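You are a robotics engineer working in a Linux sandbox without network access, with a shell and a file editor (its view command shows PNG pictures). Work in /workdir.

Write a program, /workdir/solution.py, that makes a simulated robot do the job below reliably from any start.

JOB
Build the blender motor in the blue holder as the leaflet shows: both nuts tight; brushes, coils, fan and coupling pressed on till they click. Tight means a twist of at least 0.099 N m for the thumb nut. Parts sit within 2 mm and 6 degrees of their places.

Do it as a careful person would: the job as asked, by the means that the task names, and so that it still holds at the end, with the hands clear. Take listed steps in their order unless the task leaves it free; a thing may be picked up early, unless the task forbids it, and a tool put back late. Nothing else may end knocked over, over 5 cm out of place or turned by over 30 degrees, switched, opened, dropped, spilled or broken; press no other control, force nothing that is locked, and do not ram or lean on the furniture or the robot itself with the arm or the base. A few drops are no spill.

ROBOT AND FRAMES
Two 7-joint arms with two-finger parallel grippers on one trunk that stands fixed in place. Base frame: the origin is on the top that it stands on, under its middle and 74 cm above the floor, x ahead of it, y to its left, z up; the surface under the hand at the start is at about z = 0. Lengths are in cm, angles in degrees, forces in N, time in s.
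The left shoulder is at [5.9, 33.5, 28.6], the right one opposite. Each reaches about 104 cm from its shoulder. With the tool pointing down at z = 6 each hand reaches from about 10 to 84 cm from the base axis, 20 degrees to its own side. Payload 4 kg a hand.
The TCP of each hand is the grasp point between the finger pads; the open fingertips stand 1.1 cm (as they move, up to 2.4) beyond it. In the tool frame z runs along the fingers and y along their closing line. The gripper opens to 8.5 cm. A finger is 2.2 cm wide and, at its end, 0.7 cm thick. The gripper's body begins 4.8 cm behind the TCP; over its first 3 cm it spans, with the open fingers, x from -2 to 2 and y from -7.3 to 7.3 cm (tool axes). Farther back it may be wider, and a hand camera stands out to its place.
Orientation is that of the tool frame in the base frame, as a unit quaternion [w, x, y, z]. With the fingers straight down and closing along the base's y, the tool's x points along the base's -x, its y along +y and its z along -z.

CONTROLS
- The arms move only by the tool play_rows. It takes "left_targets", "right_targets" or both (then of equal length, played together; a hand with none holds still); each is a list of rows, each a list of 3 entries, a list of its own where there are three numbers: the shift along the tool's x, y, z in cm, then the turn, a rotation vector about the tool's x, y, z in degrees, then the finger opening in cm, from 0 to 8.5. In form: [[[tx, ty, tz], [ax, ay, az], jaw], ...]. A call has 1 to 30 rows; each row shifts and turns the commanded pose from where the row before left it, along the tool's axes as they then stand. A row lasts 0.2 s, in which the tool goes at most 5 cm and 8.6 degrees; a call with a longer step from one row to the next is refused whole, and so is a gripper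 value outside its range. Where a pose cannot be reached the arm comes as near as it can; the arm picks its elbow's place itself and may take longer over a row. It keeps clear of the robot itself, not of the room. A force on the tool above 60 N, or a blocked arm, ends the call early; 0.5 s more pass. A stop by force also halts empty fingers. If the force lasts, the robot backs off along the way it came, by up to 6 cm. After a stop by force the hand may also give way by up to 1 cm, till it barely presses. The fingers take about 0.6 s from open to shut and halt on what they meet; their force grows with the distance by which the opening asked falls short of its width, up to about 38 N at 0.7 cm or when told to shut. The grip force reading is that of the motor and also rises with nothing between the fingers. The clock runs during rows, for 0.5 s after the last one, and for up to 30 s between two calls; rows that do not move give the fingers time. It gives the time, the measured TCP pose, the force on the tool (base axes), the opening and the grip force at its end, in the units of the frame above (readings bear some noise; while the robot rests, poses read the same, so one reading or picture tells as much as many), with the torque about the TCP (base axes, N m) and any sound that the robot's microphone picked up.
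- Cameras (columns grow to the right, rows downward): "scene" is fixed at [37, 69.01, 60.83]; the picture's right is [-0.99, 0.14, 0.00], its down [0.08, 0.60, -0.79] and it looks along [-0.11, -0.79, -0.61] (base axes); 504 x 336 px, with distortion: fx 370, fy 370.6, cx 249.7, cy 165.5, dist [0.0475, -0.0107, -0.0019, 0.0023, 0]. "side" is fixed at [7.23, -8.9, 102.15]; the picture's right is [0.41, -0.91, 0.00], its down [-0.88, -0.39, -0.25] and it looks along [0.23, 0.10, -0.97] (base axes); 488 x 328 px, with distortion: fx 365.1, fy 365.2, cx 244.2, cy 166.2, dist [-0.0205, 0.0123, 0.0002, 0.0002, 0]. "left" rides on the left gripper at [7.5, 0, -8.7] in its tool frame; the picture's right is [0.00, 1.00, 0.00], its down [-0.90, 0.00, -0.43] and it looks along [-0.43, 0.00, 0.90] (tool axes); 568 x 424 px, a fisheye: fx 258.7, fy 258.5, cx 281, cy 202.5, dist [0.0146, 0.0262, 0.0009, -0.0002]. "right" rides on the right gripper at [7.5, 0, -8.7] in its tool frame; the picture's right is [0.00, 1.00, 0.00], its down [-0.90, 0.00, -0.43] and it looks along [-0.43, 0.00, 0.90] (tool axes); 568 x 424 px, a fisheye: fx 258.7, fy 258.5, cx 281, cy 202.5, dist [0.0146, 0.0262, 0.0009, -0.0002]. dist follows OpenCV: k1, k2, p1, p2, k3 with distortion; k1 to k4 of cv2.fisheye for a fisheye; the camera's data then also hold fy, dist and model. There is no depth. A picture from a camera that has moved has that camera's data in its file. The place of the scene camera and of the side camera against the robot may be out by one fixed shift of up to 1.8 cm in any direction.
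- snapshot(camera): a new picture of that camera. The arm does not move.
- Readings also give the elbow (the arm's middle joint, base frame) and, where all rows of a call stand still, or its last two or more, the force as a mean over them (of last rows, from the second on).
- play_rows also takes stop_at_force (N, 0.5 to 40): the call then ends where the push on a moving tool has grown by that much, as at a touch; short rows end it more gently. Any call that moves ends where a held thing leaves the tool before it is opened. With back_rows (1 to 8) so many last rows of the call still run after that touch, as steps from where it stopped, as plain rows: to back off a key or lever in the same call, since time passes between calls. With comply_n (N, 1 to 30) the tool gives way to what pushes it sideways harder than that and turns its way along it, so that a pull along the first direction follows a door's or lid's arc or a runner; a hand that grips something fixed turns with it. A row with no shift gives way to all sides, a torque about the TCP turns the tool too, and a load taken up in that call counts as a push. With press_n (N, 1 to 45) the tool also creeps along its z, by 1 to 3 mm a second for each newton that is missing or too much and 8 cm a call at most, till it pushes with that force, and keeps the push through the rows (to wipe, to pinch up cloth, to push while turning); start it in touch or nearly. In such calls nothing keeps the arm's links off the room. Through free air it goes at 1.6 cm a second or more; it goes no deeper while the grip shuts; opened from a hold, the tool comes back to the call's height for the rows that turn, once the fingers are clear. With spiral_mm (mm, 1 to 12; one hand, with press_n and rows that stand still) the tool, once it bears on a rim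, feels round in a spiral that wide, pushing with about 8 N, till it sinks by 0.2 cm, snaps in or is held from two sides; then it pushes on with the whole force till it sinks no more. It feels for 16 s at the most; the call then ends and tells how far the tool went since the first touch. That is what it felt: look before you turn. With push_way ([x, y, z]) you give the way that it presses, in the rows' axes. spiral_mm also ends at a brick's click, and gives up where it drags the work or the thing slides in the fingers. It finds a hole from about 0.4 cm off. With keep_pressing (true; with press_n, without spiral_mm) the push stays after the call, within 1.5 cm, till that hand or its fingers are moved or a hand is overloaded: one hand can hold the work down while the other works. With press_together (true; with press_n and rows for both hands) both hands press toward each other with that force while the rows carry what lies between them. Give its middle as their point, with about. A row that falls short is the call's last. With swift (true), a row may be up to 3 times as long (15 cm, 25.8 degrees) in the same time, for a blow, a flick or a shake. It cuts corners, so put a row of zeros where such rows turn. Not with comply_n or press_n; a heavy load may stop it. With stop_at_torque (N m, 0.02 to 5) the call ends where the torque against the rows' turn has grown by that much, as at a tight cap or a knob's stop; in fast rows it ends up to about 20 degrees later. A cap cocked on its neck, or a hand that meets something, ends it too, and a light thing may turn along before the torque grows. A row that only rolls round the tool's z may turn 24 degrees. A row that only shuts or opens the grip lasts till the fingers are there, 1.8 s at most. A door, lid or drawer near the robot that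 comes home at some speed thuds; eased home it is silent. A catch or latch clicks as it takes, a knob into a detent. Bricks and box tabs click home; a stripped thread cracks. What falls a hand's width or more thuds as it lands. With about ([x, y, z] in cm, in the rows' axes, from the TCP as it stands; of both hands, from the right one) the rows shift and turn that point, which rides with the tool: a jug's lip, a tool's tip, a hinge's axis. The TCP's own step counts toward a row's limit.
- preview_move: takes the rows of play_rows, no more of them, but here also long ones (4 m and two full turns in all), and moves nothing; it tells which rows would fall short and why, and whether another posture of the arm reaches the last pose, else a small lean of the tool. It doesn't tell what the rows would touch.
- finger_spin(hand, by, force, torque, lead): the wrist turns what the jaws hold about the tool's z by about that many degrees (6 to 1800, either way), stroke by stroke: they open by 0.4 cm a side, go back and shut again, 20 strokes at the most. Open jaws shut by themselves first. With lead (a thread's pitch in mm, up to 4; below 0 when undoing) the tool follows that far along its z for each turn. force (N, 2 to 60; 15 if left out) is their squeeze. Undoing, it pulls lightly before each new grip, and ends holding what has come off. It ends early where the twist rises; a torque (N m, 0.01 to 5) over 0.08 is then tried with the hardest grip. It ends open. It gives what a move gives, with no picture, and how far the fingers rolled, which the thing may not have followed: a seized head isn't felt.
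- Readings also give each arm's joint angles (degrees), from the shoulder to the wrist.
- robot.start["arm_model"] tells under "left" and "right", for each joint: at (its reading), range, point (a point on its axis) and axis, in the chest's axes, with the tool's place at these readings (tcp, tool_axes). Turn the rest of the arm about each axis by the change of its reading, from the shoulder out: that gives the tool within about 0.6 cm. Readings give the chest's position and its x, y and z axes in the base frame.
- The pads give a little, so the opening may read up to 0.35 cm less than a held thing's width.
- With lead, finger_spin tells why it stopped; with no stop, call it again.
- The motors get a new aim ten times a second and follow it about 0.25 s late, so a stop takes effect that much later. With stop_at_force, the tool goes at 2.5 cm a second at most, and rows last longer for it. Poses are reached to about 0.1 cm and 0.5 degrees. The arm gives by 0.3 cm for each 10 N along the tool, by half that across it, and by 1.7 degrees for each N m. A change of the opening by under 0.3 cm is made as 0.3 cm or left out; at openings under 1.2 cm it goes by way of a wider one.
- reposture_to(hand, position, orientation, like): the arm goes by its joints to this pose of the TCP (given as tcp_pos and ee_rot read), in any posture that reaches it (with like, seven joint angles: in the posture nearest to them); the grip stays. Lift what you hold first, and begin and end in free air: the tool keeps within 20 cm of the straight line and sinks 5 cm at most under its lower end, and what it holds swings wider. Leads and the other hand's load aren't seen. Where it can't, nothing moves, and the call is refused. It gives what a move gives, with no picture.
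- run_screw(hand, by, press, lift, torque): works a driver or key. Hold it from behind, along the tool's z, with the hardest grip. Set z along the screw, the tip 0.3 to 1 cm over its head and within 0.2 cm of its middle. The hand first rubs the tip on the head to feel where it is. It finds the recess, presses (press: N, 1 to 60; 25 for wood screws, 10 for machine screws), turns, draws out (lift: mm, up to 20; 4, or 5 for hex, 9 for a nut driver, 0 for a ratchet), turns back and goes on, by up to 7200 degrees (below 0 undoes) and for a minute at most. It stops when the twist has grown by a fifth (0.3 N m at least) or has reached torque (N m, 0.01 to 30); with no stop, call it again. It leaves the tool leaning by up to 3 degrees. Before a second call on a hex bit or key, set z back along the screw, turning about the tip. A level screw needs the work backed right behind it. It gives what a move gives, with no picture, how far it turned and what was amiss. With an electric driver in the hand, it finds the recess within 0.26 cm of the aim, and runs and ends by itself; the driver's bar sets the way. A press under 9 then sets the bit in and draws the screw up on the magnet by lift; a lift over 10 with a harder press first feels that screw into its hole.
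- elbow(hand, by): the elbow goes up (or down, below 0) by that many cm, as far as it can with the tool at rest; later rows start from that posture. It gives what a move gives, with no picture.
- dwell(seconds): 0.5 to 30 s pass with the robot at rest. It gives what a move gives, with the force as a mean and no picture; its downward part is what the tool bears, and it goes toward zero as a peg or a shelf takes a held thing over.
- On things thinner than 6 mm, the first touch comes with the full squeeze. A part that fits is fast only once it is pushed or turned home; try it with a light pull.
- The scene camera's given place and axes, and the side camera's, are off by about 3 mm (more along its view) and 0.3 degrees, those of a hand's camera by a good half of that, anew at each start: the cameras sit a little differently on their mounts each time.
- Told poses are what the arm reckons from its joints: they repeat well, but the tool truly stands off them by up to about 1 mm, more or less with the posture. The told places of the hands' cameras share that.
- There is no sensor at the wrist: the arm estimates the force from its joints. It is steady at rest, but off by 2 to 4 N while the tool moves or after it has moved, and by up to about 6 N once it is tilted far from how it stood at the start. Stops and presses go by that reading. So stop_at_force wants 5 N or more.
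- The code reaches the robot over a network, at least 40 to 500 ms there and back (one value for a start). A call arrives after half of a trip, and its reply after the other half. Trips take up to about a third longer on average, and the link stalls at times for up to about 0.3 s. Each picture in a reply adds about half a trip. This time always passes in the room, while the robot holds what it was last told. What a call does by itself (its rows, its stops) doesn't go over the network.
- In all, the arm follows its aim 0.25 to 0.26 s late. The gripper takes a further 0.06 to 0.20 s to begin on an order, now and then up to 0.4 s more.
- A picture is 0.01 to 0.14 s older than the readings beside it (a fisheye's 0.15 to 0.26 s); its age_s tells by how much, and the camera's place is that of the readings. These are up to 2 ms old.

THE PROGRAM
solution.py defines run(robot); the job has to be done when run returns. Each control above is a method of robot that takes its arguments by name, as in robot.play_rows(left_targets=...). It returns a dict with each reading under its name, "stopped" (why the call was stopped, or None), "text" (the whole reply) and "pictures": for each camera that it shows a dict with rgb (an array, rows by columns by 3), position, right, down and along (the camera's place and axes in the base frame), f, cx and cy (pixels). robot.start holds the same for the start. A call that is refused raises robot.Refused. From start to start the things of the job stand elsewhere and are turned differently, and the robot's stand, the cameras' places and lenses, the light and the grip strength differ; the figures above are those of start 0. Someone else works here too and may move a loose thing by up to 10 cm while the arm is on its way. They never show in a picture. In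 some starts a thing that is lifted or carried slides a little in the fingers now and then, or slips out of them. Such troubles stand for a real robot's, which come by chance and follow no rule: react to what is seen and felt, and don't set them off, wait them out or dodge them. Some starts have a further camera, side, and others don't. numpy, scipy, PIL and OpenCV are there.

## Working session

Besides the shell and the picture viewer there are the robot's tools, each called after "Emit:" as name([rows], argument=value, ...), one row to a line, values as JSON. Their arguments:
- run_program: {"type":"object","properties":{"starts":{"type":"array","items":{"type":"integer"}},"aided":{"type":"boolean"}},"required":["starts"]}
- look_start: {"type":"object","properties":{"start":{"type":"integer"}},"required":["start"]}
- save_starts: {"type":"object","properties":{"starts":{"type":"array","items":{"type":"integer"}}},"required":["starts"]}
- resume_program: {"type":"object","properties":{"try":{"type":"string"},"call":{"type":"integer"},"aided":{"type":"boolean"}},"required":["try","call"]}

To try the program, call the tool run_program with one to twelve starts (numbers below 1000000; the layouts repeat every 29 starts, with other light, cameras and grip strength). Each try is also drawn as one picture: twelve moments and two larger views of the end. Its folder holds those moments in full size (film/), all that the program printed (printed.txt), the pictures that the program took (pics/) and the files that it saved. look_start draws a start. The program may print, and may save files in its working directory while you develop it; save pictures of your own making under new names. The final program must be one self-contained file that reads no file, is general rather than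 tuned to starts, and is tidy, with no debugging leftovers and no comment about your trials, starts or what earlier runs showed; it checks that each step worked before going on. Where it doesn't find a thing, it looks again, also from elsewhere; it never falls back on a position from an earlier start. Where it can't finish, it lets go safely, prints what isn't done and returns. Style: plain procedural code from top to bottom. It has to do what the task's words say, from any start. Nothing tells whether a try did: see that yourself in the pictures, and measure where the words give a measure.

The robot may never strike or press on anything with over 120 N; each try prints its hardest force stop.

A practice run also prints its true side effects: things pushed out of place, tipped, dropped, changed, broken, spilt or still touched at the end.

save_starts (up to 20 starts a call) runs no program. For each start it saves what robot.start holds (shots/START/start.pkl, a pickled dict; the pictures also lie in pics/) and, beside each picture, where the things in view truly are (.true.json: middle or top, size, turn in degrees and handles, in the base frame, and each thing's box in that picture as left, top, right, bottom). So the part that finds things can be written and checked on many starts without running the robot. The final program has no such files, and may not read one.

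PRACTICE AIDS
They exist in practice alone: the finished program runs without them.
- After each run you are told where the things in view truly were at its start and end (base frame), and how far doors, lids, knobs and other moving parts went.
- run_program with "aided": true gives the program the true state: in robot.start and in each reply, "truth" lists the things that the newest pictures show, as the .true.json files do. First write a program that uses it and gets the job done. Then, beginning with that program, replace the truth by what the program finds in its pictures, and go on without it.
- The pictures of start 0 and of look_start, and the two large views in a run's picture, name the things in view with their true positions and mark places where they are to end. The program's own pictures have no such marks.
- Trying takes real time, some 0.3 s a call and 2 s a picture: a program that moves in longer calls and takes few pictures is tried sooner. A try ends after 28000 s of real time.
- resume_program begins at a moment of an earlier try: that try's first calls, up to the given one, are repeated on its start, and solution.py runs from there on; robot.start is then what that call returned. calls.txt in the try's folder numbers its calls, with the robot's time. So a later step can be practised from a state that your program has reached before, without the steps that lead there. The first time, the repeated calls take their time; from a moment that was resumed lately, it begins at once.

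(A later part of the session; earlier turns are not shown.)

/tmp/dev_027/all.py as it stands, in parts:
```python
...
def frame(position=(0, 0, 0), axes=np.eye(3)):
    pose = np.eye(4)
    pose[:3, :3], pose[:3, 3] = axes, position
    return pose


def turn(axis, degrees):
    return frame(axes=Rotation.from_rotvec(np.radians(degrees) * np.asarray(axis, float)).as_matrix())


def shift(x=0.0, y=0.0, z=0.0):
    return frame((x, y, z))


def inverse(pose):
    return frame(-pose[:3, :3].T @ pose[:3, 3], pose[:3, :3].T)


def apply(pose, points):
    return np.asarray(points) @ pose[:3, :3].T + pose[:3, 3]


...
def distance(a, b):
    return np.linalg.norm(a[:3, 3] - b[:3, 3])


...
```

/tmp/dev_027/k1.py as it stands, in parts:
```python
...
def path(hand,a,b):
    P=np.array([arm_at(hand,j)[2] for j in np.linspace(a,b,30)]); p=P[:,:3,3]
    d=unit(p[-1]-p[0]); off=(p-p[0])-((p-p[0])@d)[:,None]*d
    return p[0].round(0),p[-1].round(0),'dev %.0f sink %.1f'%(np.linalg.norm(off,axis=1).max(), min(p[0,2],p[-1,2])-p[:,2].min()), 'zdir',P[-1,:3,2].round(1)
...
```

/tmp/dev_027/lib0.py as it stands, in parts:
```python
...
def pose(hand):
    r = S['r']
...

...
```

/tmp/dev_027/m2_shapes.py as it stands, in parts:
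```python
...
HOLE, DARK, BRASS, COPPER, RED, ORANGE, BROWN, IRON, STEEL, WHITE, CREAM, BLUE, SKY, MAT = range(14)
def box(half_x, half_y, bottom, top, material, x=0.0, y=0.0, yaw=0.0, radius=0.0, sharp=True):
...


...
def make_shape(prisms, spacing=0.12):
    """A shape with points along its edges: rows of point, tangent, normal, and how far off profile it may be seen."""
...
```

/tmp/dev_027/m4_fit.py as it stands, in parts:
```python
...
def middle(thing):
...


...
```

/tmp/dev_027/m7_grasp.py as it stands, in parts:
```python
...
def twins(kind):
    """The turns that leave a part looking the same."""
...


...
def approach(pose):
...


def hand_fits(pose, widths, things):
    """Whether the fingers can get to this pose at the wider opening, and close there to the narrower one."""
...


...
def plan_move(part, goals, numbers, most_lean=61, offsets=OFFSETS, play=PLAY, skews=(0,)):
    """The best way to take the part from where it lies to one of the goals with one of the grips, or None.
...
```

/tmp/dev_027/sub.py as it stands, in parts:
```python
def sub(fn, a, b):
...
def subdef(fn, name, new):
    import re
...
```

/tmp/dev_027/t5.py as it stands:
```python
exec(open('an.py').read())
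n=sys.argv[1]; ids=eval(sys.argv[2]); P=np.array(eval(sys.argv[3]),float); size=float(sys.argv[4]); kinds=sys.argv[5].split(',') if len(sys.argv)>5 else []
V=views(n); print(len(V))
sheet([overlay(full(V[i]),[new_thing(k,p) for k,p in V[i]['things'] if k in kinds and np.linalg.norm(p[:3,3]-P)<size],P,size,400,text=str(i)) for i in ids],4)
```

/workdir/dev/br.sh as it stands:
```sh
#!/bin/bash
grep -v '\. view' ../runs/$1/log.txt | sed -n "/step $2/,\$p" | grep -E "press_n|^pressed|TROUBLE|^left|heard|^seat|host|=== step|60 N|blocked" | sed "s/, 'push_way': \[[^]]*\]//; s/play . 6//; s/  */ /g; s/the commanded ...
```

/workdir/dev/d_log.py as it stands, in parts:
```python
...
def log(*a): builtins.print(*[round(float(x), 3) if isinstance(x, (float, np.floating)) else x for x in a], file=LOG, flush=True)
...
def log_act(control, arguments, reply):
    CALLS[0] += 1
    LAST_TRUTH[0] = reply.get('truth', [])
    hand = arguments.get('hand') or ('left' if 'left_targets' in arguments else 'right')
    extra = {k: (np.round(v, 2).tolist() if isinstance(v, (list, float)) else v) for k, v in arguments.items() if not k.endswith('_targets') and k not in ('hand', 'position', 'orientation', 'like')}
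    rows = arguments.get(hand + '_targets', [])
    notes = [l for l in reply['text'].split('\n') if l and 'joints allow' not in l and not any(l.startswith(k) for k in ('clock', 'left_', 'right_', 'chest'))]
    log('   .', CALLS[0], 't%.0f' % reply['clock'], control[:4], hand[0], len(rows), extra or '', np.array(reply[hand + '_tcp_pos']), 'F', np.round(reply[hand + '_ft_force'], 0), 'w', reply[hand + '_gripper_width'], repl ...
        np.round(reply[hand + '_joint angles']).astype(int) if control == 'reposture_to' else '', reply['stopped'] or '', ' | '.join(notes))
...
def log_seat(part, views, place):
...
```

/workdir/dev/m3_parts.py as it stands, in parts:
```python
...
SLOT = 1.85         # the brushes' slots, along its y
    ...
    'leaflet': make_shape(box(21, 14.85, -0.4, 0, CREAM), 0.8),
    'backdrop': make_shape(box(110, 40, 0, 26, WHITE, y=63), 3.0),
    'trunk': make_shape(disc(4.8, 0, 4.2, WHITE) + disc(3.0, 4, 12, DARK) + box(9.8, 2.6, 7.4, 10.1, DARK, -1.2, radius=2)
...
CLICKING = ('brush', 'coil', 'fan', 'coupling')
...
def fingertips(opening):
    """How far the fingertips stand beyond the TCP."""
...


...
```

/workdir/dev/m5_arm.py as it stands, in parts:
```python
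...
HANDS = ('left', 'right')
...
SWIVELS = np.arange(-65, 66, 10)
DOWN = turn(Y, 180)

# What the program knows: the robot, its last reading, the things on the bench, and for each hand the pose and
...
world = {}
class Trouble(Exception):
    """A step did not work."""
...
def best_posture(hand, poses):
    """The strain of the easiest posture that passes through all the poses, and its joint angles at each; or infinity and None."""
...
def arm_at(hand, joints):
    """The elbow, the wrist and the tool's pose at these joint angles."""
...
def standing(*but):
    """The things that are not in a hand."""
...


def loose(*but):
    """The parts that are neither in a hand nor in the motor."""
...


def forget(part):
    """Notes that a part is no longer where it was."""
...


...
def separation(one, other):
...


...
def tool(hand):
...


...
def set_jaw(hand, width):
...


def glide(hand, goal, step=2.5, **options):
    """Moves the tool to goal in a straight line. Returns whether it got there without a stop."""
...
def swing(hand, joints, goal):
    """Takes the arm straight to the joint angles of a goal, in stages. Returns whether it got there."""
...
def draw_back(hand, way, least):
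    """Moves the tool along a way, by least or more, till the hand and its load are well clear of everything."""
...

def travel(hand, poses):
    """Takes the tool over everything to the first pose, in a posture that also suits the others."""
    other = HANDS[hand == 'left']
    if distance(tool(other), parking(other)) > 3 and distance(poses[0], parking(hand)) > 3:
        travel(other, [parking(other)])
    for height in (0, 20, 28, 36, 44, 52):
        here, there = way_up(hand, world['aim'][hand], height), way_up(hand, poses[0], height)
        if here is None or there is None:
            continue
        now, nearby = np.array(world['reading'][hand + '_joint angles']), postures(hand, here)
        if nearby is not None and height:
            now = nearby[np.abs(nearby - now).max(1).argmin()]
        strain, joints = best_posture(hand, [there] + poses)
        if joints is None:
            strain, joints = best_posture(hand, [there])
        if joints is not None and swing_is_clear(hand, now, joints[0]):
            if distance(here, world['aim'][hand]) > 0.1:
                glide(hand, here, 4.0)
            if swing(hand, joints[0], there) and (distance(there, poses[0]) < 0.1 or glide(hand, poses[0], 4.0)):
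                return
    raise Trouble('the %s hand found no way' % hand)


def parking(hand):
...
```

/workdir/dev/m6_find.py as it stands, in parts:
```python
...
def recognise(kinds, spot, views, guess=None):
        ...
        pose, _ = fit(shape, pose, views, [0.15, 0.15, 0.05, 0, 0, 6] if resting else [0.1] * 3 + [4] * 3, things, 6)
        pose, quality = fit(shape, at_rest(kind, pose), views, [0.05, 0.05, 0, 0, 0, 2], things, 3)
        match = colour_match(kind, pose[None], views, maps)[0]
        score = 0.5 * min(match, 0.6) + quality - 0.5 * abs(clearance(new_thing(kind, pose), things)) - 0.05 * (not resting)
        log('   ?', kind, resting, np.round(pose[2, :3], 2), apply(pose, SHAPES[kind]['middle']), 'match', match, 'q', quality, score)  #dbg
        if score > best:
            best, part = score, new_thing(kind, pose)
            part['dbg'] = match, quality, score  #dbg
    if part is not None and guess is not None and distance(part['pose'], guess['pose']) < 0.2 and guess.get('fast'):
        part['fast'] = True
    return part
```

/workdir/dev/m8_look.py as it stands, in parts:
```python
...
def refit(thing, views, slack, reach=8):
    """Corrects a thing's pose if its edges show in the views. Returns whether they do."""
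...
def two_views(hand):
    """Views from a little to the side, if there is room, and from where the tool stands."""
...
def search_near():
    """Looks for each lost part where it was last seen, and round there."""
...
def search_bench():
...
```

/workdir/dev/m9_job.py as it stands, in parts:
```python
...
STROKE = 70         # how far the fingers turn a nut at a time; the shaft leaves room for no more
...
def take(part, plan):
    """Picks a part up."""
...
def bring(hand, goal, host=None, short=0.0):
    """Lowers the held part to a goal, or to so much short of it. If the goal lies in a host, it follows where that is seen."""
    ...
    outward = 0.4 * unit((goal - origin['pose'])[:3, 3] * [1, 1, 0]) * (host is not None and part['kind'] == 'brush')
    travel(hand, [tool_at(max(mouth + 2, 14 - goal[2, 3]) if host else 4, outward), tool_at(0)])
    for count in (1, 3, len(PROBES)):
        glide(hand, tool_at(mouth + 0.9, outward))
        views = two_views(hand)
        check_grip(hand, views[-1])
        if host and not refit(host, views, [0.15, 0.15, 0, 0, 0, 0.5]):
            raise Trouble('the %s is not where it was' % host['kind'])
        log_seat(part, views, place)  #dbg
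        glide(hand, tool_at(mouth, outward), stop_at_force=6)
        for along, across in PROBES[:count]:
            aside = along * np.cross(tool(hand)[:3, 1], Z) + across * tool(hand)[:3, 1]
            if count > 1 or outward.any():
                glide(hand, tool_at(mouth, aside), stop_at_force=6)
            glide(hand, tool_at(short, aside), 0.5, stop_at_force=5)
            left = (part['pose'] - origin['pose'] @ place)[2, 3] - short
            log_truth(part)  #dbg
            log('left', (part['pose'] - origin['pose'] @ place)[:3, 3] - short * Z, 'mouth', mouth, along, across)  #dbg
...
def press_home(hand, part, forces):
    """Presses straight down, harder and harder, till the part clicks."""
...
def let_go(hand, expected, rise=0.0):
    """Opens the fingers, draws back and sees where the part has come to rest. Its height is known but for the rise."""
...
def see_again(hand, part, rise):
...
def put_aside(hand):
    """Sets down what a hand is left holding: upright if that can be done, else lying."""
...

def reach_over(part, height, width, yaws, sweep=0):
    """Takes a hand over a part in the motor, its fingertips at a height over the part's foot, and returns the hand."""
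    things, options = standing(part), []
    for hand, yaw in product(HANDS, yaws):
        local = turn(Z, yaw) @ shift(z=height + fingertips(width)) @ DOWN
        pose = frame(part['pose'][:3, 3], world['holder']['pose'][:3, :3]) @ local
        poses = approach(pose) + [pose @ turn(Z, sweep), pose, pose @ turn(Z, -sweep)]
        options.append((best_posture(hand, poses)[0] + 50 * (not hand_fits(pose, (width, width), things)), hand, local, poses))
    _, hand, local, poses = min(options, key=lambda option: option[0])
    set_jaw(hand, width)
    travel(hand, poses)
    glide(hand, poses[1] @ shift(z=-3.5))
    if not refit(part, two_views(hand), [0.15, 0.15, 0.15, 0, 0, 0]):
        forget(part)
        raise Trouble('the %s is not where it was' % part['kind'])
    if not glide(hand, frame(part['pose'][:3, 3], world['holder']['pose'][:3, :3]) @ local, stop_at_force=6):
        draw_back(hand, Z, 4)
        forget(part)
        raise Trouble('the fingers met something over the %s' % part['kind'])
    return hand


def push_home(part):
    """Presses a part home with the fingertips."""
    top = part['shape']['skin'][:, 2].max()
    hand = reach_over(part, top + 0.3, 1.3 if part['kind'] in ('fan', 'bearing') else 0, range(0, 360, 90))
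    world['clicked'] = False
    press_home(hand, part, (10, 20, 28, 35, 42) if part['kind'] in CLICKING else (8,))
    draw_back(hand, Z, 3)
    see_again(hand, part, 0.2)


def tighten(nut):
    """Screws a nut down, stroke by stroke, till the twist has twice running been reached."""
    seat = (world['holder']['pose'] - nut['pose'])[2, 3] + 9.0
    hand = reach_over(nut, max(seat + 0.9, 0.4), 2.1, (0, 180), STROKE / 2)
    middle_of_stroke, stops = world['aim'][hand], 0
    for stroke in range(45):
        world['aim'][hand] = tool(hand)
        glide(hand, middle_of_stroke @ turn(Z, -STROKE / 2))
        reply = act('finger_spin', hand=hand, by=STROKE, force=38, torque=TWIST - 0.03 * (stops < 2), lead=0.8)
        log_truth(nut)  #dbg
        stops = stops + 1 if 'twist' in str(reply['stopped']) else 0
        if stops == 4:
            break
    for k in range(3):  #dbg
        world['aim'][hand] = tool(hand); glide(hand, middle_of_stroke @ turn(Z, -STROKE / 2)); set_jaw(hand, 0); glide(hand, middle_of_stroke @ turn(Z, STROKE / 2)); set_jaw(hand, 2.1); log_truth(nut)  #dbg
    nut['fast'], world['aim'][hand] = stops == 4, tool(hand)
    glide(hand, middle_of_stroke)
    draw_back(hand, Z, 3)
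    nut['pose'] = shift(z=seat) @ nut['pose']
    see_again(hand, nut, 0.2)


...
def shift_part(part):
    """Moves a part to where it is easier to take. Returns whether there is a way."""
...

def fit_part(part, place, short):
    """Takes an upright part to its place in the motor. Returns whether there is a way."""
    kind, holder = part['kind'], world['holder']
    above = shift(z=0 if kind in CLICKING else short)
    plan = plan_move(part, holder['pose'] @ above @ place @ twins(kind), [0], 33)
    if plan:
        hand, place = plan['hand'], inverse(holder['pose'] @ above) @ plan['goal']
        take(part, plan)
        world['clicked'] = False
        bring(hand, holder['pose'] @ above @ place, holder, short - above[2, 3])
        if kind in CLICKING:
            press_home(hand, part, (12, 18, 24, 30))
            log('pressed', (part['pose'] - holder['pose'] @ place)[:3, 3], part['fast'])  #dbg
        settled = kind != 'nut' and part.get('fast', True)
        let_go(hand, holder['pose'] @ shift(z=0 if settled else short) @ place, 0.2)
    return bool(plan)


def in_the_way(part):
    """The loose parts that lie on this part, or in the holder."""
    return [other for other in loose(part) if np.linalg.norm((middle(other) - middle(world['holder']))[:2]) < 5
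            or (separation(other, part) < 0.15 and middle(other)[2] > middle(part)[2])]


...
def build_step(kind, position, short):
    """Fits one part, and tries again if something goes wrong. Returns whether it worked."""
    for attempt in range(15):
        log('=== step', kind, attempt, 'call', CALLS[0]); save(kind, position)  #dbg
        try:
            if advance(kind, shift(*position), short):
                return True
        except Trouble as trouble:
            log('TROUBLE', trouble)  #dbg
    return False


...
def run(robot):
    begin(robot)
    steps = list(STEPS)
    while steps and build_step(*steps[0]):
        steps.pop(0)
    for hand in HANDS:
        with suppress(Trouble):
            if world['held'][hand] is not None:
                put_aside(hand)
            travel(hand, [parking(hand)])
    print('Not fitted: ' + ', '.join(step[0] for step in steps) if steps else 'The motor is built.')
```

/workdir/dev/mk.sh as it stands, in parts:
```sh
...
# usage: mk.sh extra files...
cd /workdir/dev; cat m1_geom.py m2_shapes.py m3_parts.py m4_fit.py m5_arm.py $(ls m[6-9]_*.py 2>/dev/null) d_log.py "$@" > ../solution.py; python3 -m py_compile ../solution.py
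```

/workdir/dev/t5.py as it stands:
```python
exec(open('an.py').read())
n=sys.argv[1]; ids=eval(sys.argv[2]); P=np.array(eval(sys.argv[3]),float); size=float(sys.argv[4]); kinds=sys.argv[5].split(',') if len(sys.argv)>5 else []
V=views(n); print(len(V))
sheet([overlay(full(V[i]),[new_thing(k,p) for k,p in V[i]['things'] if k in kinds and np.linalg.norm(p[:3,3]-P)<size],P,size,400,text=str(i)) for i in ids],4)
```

View /tmp/v.png

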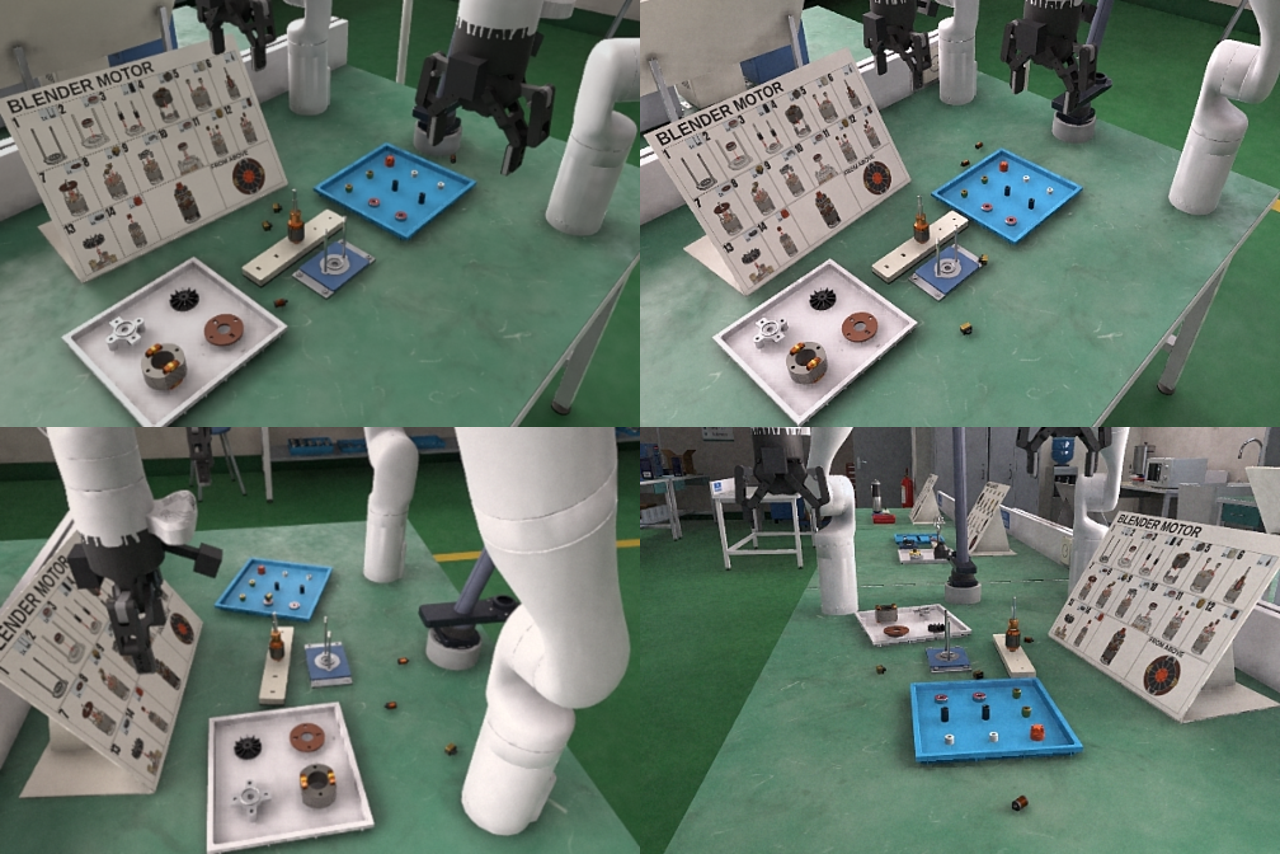

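```bash
cd /workdir/dev && cat > /tmp/ed.py <<'EOF'
import sys; sys.path.insert(0,'/workdir/dev')
from sub import *
f='m3_parts.py'
sub(f,"make_shape(box(110, 40, 0, 26, WHITE, y=63), 3.0)","make_shape(box(110, 40, 0, 26, WHITE, y=63) + box(110, 35, 0, 42, WHITE, y=68), 3.0)")
f='m5_arm.py'
sub(f,"DOWN = turn(Y, 180)\n","""READY = np.array([0, 15, 0, 55, 0, 100, 0])         # the hand high over the bench
PARKED = np.array([-75, 15, 0, 55, 0, 100, 0])      # the same, turned aside
DOWN = turn(Y, 180)
""")
sub(f,'''def travel(hand, poses):
    """Takes the tool over everything to the first pose, in a posture that also suits the others."""
    other = HANDS[hand == 'left']
    if distance(tool(other), parking(other)) > 3 and distance(poses[0], parking(hand)) > 3:
        travel(other, [parking(other)])
''','''def cross_bench(hand, poses):
    """Takes the tool over everything to the first pose, in a posture that also suits the others."""
''')
subdef(f,'parking','''
def parked(hand):
    return distance(tool(hand), arm_at(hand, PARKED)[2]) < 3


def park(hand):
    if not parked(hand):
        cross_bench(hand, [arm_at(hand, READY)[2]])
        swing(hand, PARKED, arm_at(hand, PARKED)[2])


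def travel(hand, poses):
    """Gets the other arm out of the way and takes this one's tool to the first pose."""
    park(HANDS[hand == 'left'])
    if parked(hand):
        swing(hand, READY, arm_at(hand, READY)[2])
    cross_bench(hand, poses)
''')
f='m9_job.py'
sub(f,"travel(hand, [parking(hand)])","park(hand)")
subdef(f,'reach_over','''
def reach_over(part, tips, width, sweep=0):
    """Takes a hand over a part in the motor, its fingertips to the handiest of some poses that count from the part's foot."""
    def tool_at(tip):
        return frame(part['pose'][:3, 3], world['holder']['pose'][:3, :3]) @ tip @ shift(z=fingertips(width)) @ DOWN

    def route(tip):
        return approach(tool_at(tip)) + [tool_at(tip) @ turn(Z, yaw) for yaw in (sweep, 0, -sweep)]

    hand, tip = min(product(HANDS, tips), key=lambda option: best_posture(option[0], route(option[1]))[0]
                    + 50 * (not hand_fits(tool_at(option[1]), (width, width), standing(part))))
    set_jaw(hand, width)
    travel(hand, route(tip))
    glide(hand, tool_at(tip) @ shift(z=-3.5))
    if not refit(part, two_views(hand), [0.1, 0.1, 0.1, 0, 0, 0]):
        forget(part)
        raise Trouble('the %s is not where it was' % part['kind'])
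    if not glide(hand, tool_at(tip), stop_at_force=7):
        draw_back(hand, Z, 4)
        raise Trouble('the fingers met something over the %s' % part['kind'])
    return hand
''')
subdef(f,'push_home','''
def push_home(part):
    """Presses a part home with the fingertips."""
    over = shift(z=part['shape']['skin'][:, 2].max() + 0.4)
    if part['kind'] == 'brush':
        # The plate rocks under one brush alone. So there is a finger on each, and the one on this brush is a little lower.
        side = np.sign(apply(inverse(world['holder']['pose']), middle(part))[1])
        hand = reach_over(part, [over @ shift(y=-side * SLOT) @ turn(X, -side * 2.5) @ turn(Z, yaw) for yaw in (0, 180)], 3.1)
    else:
        hand = reach_over(part, [over @ turn(Z, yaw) for yaw in range(0, 360, 90)], 1.3 if part['kind'] in ('fan', 'bearing') else 0)
    world['clicked'] = False
    press_home(hand, part, (10, 20, 27, 33, 39, 45) if part['kind'] in CLICKING else (8,))
    part['pushes'] = part.get('pushes', 0) + 1
    draw_back(hand, Z, 3)
    see_again(hand, part, 0.2)
''')
sub(f,"hand = reach_over(nut, max(seat + 0.9, 0.4), 2.1, (0, 180), STROKE / 2)","hand = reach_over(nut, [shift(z=max(seat + 0.9, 0.4)) @ turn(Z, yaw) for yaw in (0, 180)], 2.1, STROKE / 2)")
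subdef(f,'fit_part','''
def fit_part(part, place, short):
    """Takes an upright part to its place in the motor. Returns whether there is a way."""
    kind, holder = part['kind'], world['holder']
    above = shift(z=0 if kind in CLICKING else short)
    plan = plan_move(part, holder['pose'] @ above @ place @ twins(kind), [0], 33)
    if plan:
        hand, place = plan['hand'], inverse(holder['pose'] @ above) @ plan['goal']
        take(part, plan)
        world['clicked'], part['fast'], part['pushes'] = False, kind not in CLICKING + ('nut', 'bearing'), 0
        bring(hand, holder['pose'] @ above @ place, holder, short - above[2, 3])
        if kind in CLICKING and kind != 'brush':
            press_home(hand, part, (12, 18, 24, 30))
            log('pressed', (part['pose'] - holder['pose'] @ place)[:3, 3], part['fast'])  #dbg
        let_go(hand, holder['pose'] @ shift(z=0 if part['fast'] else short) @ place, 0.2)
    return bool(plan)
''')
subdef(f,'advance','''
def occupant(kind, place):
    """The part of this kind that stands at a place in the motor or just over it, or None."""
    for part in standing():
        x, y, z = (inverse(world['holder']['pose'] @ place) @ part['pose'])[:3, 3]
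        if part['kind'] == kind and part['pose'][2, 2] > 0.94 and np.hypot(x, y) < 0.4 and -0.5 < z < 1.1:
            return part
    return None


def fetch(kind, place, short, *but):
    """Does the next thing that brings a loose part of this kind nearer to a place in the motor."""
    if not any(part['kind'] == kind for part in loose(*but)):
        search_bench()
    parts, goal = [part for part in loose(*but) if part['kind'] == kind], world['holder']['pose'] @ place
    if not parts:
        raise Trouble('no %s was found' % kind)
    part = min(parts, key=lambda part: distance(part['pose'], goal) - 100 * part['pose'][2, 2])
    neighbours = sorted(loose(part, *but), key=lambda other: separation(other, part))[:3]
    if not (any(shift_part(other) for other in in_the_way(part, *but)) or (part['pose'][2, 2] > 0.94 and fit_part(part, place, short))
            or shift_part(part) or any(shift_part(other) for other in neighbours)):
        raise Trouble('there is no way to take the %s' % kind)


def advance(kind, place, short):
    """Does the next thing that a step of the leaflet needs. Returns whether the step is done."""
    for hand in HANDS:
        if world['held'][hand] is not None:
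            put_aside(hand)
    search_near()
    goal, part = world['holder']['pose'] @ place, occupant(kind, place)
    other = occupant(kind, turn(Z, 180) @ place) if kind == 'brush' else None
    if part is None:
        fetch(kind, place, short, other)
    elif (part['pose'] - goal)[2, 3] < 0.3 and (part.get('fast') or part.get('pushes', 0) > 1):
        part['pose'] = frame(goal[:3, 3], part['pose'][:3, :3])
        part['place'] = inverse(world['holder']['pose']) @ part['pose']
        return True
    elif kind == 'nut':
        tighten(part)
    elif kind == 'brush' and other is None:
        fetch(kind, turn(Z, 180) @ place, short, part)
    elif kind in CLICKING + ('bearing',) and part.get('pushes', 0) < 2:
        push_home(part)
    else:
        fetch(kind, place, short, other)
    return False
''')
sub(f,"def in_the_way(part):","def in_the_way(part, *but):")
sub(f,"for other in loose(part) if np.linalg.norm((middle(other)","for other in loose(part, *but) if np.linalg.norm((middle(other)")
sub(f,"for attempt in range(15):","for attempt in range(25):")
sub(f,"        log_seat(part, views, place)  #dbg\n","")
f='m6_find.py'
sub(f,"""    if part is not None and guess is not None and distance(part['pose'], guess['pose']) < 0.2 and guess.get('fast'):
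        part['fast'] = True
    return part""","""    if part is not None and guess is not None and part['kind'] == guess['kind'] and distance(part['pose'], guess['pose']) < 0.4:
        return {**guess, **part}
    return part""")
f='d_log.py'
sub(f,"'joints allow' not in l","'joints allow' not in l and not l.startswith('stops so far')")
EOF
python3 /tmp/ed.py && ./mk.sh; grep -n parking m*.py; for s in 1 7 13 2; do grep -h 'TROUBLE' ../runs/029_start$s/log.txt | uniq -c; grep -h '^left' ../runs/029_start$s/log.txt | head -9 | cut -c5-45 | tr '\n' ';'; echo; done; grep -h -A1 '^slid' ../runs/029_start2/log.txt | grep -v '^--' | paste - - | sed 's/  */ /g; s/| wide.*| true/true/' | cut -c1-150 | head -24
```

```text
      6 TROUBLE the fingers met something over the brush
 [-0.01 -0.03 -0.01] mouth 0.6 0 0; [ 0.05 -0.   -0.05] mouth 8.6 0 0; [ 0.02 -0.02 -0.11] mouth 8.6 0 0; [-0.07  0.01  0.02] mouth 7.0 0 0; [ 0.01 -0.01 -0.01] mouth 4.6 0 0; [0.01 0.01 0.02] mouth 4.6 0 0; [ 0.01 -0.02 -0.01] mouth 3.6 0 0; [-0.01 -0.02 -0.03] mouth 3.4 0 0; [ 0.    0.03 -0.03] mouth 0.4 0 0;
     12 TROUBLE the fingers met something over the brush
 [-0.04 -0.04 -0.  ] mouth 0.6 0 0; [-0.02 -0.12 -0.05] mouth 8.6 0 0; [-0.02 -0.05 -0.06] mouth 8.6 0 0; [-0.02  0.    0.02] mouth 7.0 0 0; [-0.01 -0.02 -0.01] mouth 4.6 0 0; [-0.   -0.01 -0.01] mouth 4.6 0 0; [0.03 0.04 0.04] mouth 3.6 0 0; [-0.04 -0.04 -0.01] mouth 3.4 0 0; [ 0.02  0.04 -0.03] mouth 0.4 0 0;
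      1 TROUBLE something near the long spacer has moved
     12 TROUBLE the fingers met something over the brush
 [-0.03  0.   -0.02] mouth 0.6 0 0; [-0.02 -0.06 -0.05] mouth 8.6 0 0; [-0.03 -0.03 -0.01] mouth 8.6 0 0; [-0.03 -0.01  0.05] mouth 7.0 0 0; [ 0.01 -0.05  0.  ] mouth 4.6 0 0; [ 0.04 -0.04 -0.02] mouth 4.6 0 0; [ 0.04 -0.05  0.01] mouth 3.6 0 0; [-0.06 -0.03  2.84] mouth 3.4 0 0; [-0.05 -0.05  0.01] mouth 3.4 0 0;
      2 TROUBLE the fingers did not get hold of the brush
      5 TROUBLE the fingers met something over the brush
 [-0.    0.04  0.  ] mouth 0.6 0 0; [-0.03 -0.04 -0.08] mouth 8.6 0 0; [ 0.02 -0.   -0.06] mouth 8.6 0 0; [ 0.06 -0.    0.02] mouth 7.0 0 0; [ 0.01  0.   -0.02] mouth 4.6 0 0; [ 0.06 -0.03  0.01] mouth 4.6 0 0; [ 0.05 -0.01  0.02] mouth 3.6 0 0; [-0.01  0.03 -0.01] mouth 3.4 0 0; [ 0.06 -0.01 -0.02] mouth 0.4 0 0;
slid? [ 0.01 -0. 0.06] [[0.17 0.65]] 0.725	grip bearing 23 moved [-0.04 0.01 -0. ] q 0.712 true [-0.01 0.03 -0.05] 0
slid? [ 0. 0. -0.03] [[-0.06 -0.42]] 0.669	grip bearing 25 moved [0.02 0. 0. ] q 0.67 true [ 0.04 0.02 -0.03] 0
slid? [0.02 0. 0.03] [[0.23 0.27]] 0.473	grip long spacer 35 moved [-0.01 0. -0. ] q 0.459 true [0.07 0.07 0.01] 0
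slid? [ 0.01 -0.01 0.01] [[0.43 0.11]] 0.435	grip long spacer 37 moved [-0.01 0.01 -0. ] q 0.361 true [0.01 0.08 0. ] 0
slid? [ 0.03 -0. 0.02] [[0.43 0.16]] 0.496	grip long spacer 43 moved [-0. 0. -0.] q 0.473 true [0.03 0.04 0.03] 0
slid? [ 0.02 -0.01 -0. ] [[ 0.3 -0.06]] 0.419	grip long spacer 45 moved [ 0.01 0. -0. ] q 0.404 true [-0. -0. 0.] 1
slid? [-0. -0. 0.05] [[-0.08 0.85]] 0.711	grip stator 51 moved [-0.04 -0. -0.01] q 0.696 true [-0.02 -0.02 0.02] 0
slid? [ 0.03 -0. 0.02] [[0.06 0.02]] 0.851	grip stator 53 moved [ 0.01 0. -0.01] q 0.841 true [ 0.03 -0.04 0.05] 0
slid? [0.01 0. 0.05] [[0.17 0.56]] 0.659	grip short spacer 59 moved [-0.02 0.01 -0. ] q 0.653 true [ 0.02 0.04 -0.01] 0
slid? [ 0. -0. 0.02] [[0.08 0.19]] 0.61	grip short spacer 61 moved [-0.01 0. -0. ] q 0.606 true [ 0.06 -0. -0.01] 0
slid? [-0.02 0. 0.03] [[-0.46 0.33]] 0.63	grip short spacer 67 moved [-0. -0.01 -0. ] q 0.58 true [-0.03 -0.03 0.01] 0
slid? [-0.01 -0. 0.06] [[-0.26 0.66]] 0.599	grip short spacer 69 moved [-0.01 -0. -0. ] q 0.575 true [-0.02 -0.02 0.01] 0
slid? [ 0.03 -0.01 -0.02] [[ 0.18 -0.17]] 0.556	grip rotor 75 moved [0.01 0.01 0. ] q 0.548 true [-0.07 -0.02 0.03] 0
slid? [ 0.05 -0.02 -0.05] [[ 0.01 -0.52]] 0.539	grip rotor 77 moved [0.03 0. 0. ] q 0.541 true [-0.08 -0.04 -0.01] 0
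slid? [ 0.01 -0.02 0.05] [[0.45 0.3 ]] 0.658	grip plate 83 moved [-0.01 0.02 -0.01] q 0.641 true [ 0.09 0.06 -0.06] 0
slid? [ 0.02 -0. 0.03] [[0.02 0.15]] 0.709	grip plate 85 moved [-0. 0. -0.01] q 0.698 true [ 0.11 0.02 -0.02] 1
slid? [-0.01 -0.02 0.04] [[0.46 0.34]] 0.641	grip brush 91 moved [-0.02 0.01 -0. ] q 0.617 true [-0.01 0.06 -0.06] 90
slid? [-0.01 -0.01 0.01] [[0.31 0.04]] 0.554	grip brush 93 moved [-0. 0.01 -0. ] q 0.548 true [-0. 0.02 -0.01] 90
slid? [-0. 0.01 0.09] [[-0.22 1.74]] 0.552	grip brush 99 moved [-0.1 -0. -0.01] q 0.545 true [-0.05 -0.11 -0.03] 90
slid? [-0.01 -0.04 -0.01] [[-0.82 0.19]] 0.533	grip brush 101 moved [-0.01 -0. -0. ] q 0.438 true [-0.03 -0.09 -0.08] 1
slid? [ 0.02 -0.01 0.07] [[-0.41 0.84]] 0.584	grip brush 107 moved [-0.04 -0.01 -0. ] q 0.562 true [ 0.06 0.05 -0.01] 1
slid? [ 0.01 0. -0.04] [[-0.26 -0.49]] 0.636	grip brush 109 moved [ 0.02 -0.01 0. ] q 0.615 true [ 0.01 0.03 -0.04] 1
```

```bash
cd /workdir/dev && grep -v '\. view' ../runs/029_start2/log.txt | grep -B22 -m2 'did not get hold' | grep -v 'repo \|present' | sed 's/the commanded.*//; s/stops so far.*//; s/  */ /g' | cut -c1-170 | tail -34; grep -h 'fit long spacer' ../runs/029*/log.txt | sed 's/moved.*q/q/' | awk '{print $NF}' | tr '\n' ' '; python3 t5.py 029_start2 "[32,33,34,35]" "[21.4,8.9,1.4]" 4 "long spacer"; grep 'fit long' ../runs/029_start2/log.txt | cut -c1-90
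```

```text
fit brush [126, 127] [49.47 3.04 7.71] moved [-0.01 -0.01 -0.1 ] [-0. -0. 0.08] q 0.439
truth carbon brush off [ 0.53 0.16 -1.2 ] tilt 4 yaw 0.0 z [6.5, 8.2] | host [0. 1.9 0.4] tilt 4 [6.5, 7.3]
=== step brush 7 call 660
plan brush ('left', array([3.02, 0. , 0. , 0.45, 0.59, 0.9 ]), 'to', array([50., 3., 7.]), array([-0., 0., 1.]))
 . 661 t1102 play l 2 [49.05 3.53 12.25] F [-1. -0. -1.] w 2.08 0.1 
 . 662 t1104 play l 3 [49.06 3.51 20.06] F [ 0. -0. -1.] w 2.08 0.2 
 . 665 t1111 play l 2 [49.45 2.64 16.78] F [ 0. 1. -1.] w 2.08 0.0 
 . 666 t1112 play l 2 [49.45 2.62 15.23] F [-1. 1. -1.] w 2.08 0.1 
 . 667 t1113 play l 3 [45.47 2.63 15.22] F [-1. 1. -2.] w 2.08 0.1 
 . 669 t1115 play l 3 [49.46 2.63 15.2 ] F [-1. 1. -1.] w 2.08 0.1 
fit brush [128, 129] [49.95 3.12 7.71] moved [0.47 0.08 0. ] [ 0. -0. -0.37] q 0.421
 . 671 t1116 play l 2 [49.98 2.7 13.69] F [-1. 0. -2.] w 2.08 0.0 
 . 672 t1118 play l 3 {'stop_at_force': 8} [49.92 2.69 10.77] F [-2. -0. -1.] w 2.08 0.1 
fit brush [128, 129, 130] [49.95 3.12 7.71] moved [ 0. -0. 0.] [-0. -0. 0.48] q 0.429
 . 674 t1119 play l 2 [49.93 2.68 10.79] F [-2. -0. -1.] w 0.0 29.1 
 . 675 t1120 play l 2 [49.93 2.68 10.78] F [-2. -1. -1.] w 2.08 0.1 
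 . 676 t1122 play l 5 [49.93 2.64 16.74] F [-1. 0. -2.] w 2.08 0.0 
forget brush [49.95 3.12 8.5 ]
TROUBLE the fingers did not get hold of the brush
--
 . 707 t1193 play l 2 [49.98 3.29 16.76] F [-0. 0. -1.] w 2.08 0.0 
 . 708 t1194 play l 2 [50. 3.25 15.21] F [-1. 1. -1.] w 2.08 0.1 
 . 709 t1195 play l 3 [45.98 3.18 15.26] F [-1. 0. 0.] w 2.08 0.1 
 . 711 t1196 play l 3 [50.03 3.26 15.24] F [-0. 1. -0.] w 2.08 0.1 
fit brush [134, 135] [49.99 3.13 7.71] moved [-0.02 -0.12 0. ] [ 0. -0. -1.22] q 0.512
 . 713 t1197 play l 2 [49.91 3.12 13.74] F [-1. -0. -0.] w 2.08 0.1 
 . 714 t1199 play l 3 {'stop_at_force': 8} [49.96 3.13 10.71] F [ 1. 0. -1.] w 2.08 0.1 
fit brush [134, 135, 136] [49.99 3.11 7.71] moved [ 0. -0.02 0. ] [ 0. -0. -0.61] q 0.452
 . 716 t1201 play l 2 [49.97 3.13 10.74] F [ 1. 0. -1.] w 0.0 29.4 
 . 717 t1202 play l 2 [49.97 3.13 10.73] F [ 0. 0. -1.] w 2.08 0.1 
 . 718 t1204 play l 6 [49.95 3.14 16.74] F [-1. 0. -0.] w 2.08 0.1 
forget brush [49.99 3.11 8.5 ]
TROUBLE the fingers did not get hold of the brush
0.658 0.731 0.704 0.619 0.655 0.722 0.645 0.634 0.554 0.509 0.692 0.646 0.684 0.712 0.69 0.633 0.649 0.712 0.735 0.607 0.591 0.606 0.62 0.563 0.6 0.648 0.676 0.657 0.605 0.569 0.631 0.58 0.676 169
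fit long spacer [0, 1, 2, 3, 4, 5, 6, 7] [24.86 14.05  0.4 ] moved [0.01 0.02 0.  ] [0. 0.
fit long spacer [0, 1, 2, 3, 4, 5, 6, 7] [21.51  8.83  0.4 ] moved [-0.02 -0.02  0.  ] [-0
fit long spacer [32, 33] [24.72 14.07  0.4 ] moved [-0.14  0.02  0.  ] [-0.    0.   -1.64]
fit long spacer [32, 33, 34] [24.71 14.07  0.4 ] moved [-0.01 -0.    0.  ] [-0.    0.   -0
fit long spacer [38, 39] [47.78  5.07  1.14] moved [0.07 0.06 0.04] [0.   0.   0.11] q 0.6
fit long spacer [40, 41] [21.42  8.85  0.4 ] moved [-0.09  0.01  0.  ] [-0.    0.   -1.61]
fit long spacer [40, 41, 42] [21.42  8.84  0.4 ] moved [-0. -0.  0.] [-0.    0.   -0.31] q
fit long spacer [46, 47] [52.23  5.1   1.21] moved [0.02 0.06 0.11] [-0.    0.   -0.06] q 
```

```bash
cd /workdir/dev; ls; wc -l m*.py; cat mk.sh
```

```text
all.py
an.py
b1.py
b2.py
b3.py
b4.py
b5.py
b6.py
b7.py
b8.py
ba.py
br.sh
c1.py
c10.py
c2.py
c3.py
c4.py
c5.py
c6.py
c7.py
c8.py
c9.py
d_log.py
dbg.py
e1.py
e2.py
e3.py
e4.py
e5.py
ex1.py
ex2.py
ex3.py
ex4.py
ex5.py
ex6.py
k1.py
kin0.py
leaf.py
lg.sh
lib0.py
m1_geom.py
m2_shapes.py
m3_parts.py
m4_fit.py
m5_arm.py
m6_find.py
m7_grasp.py
m8_look.py
m9_job.py
mk.sh
mount11.npy
p1.py
p2.py
r1.py
r2.py
r3.py
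sub.py
t1.py
t2.py
t3.py
t4.py
t5.py
v.py
x1.py
x2.py
   97 m1_geom.py
  118 m2_shapes.py
  114 m3_parts.py
  117 m4_fit.py
  318 m5_arm.py
  219 m6_find.py
  160 m7_grasp.py
  160 m8_look.py
  318 m9_job.py
 1621 total
#!/bin/bash
# usage: mk.sh extra files...
cd /workdir/dev; cat m1_geom.py m2_shapes.py m3_parts.py m4_fit.py m5_arm.py $(ls m[6-9]_*.py 2>/dev/null) d_log.py "$@" > ../solution.py; python3 -m py_compile ../solution.py
```

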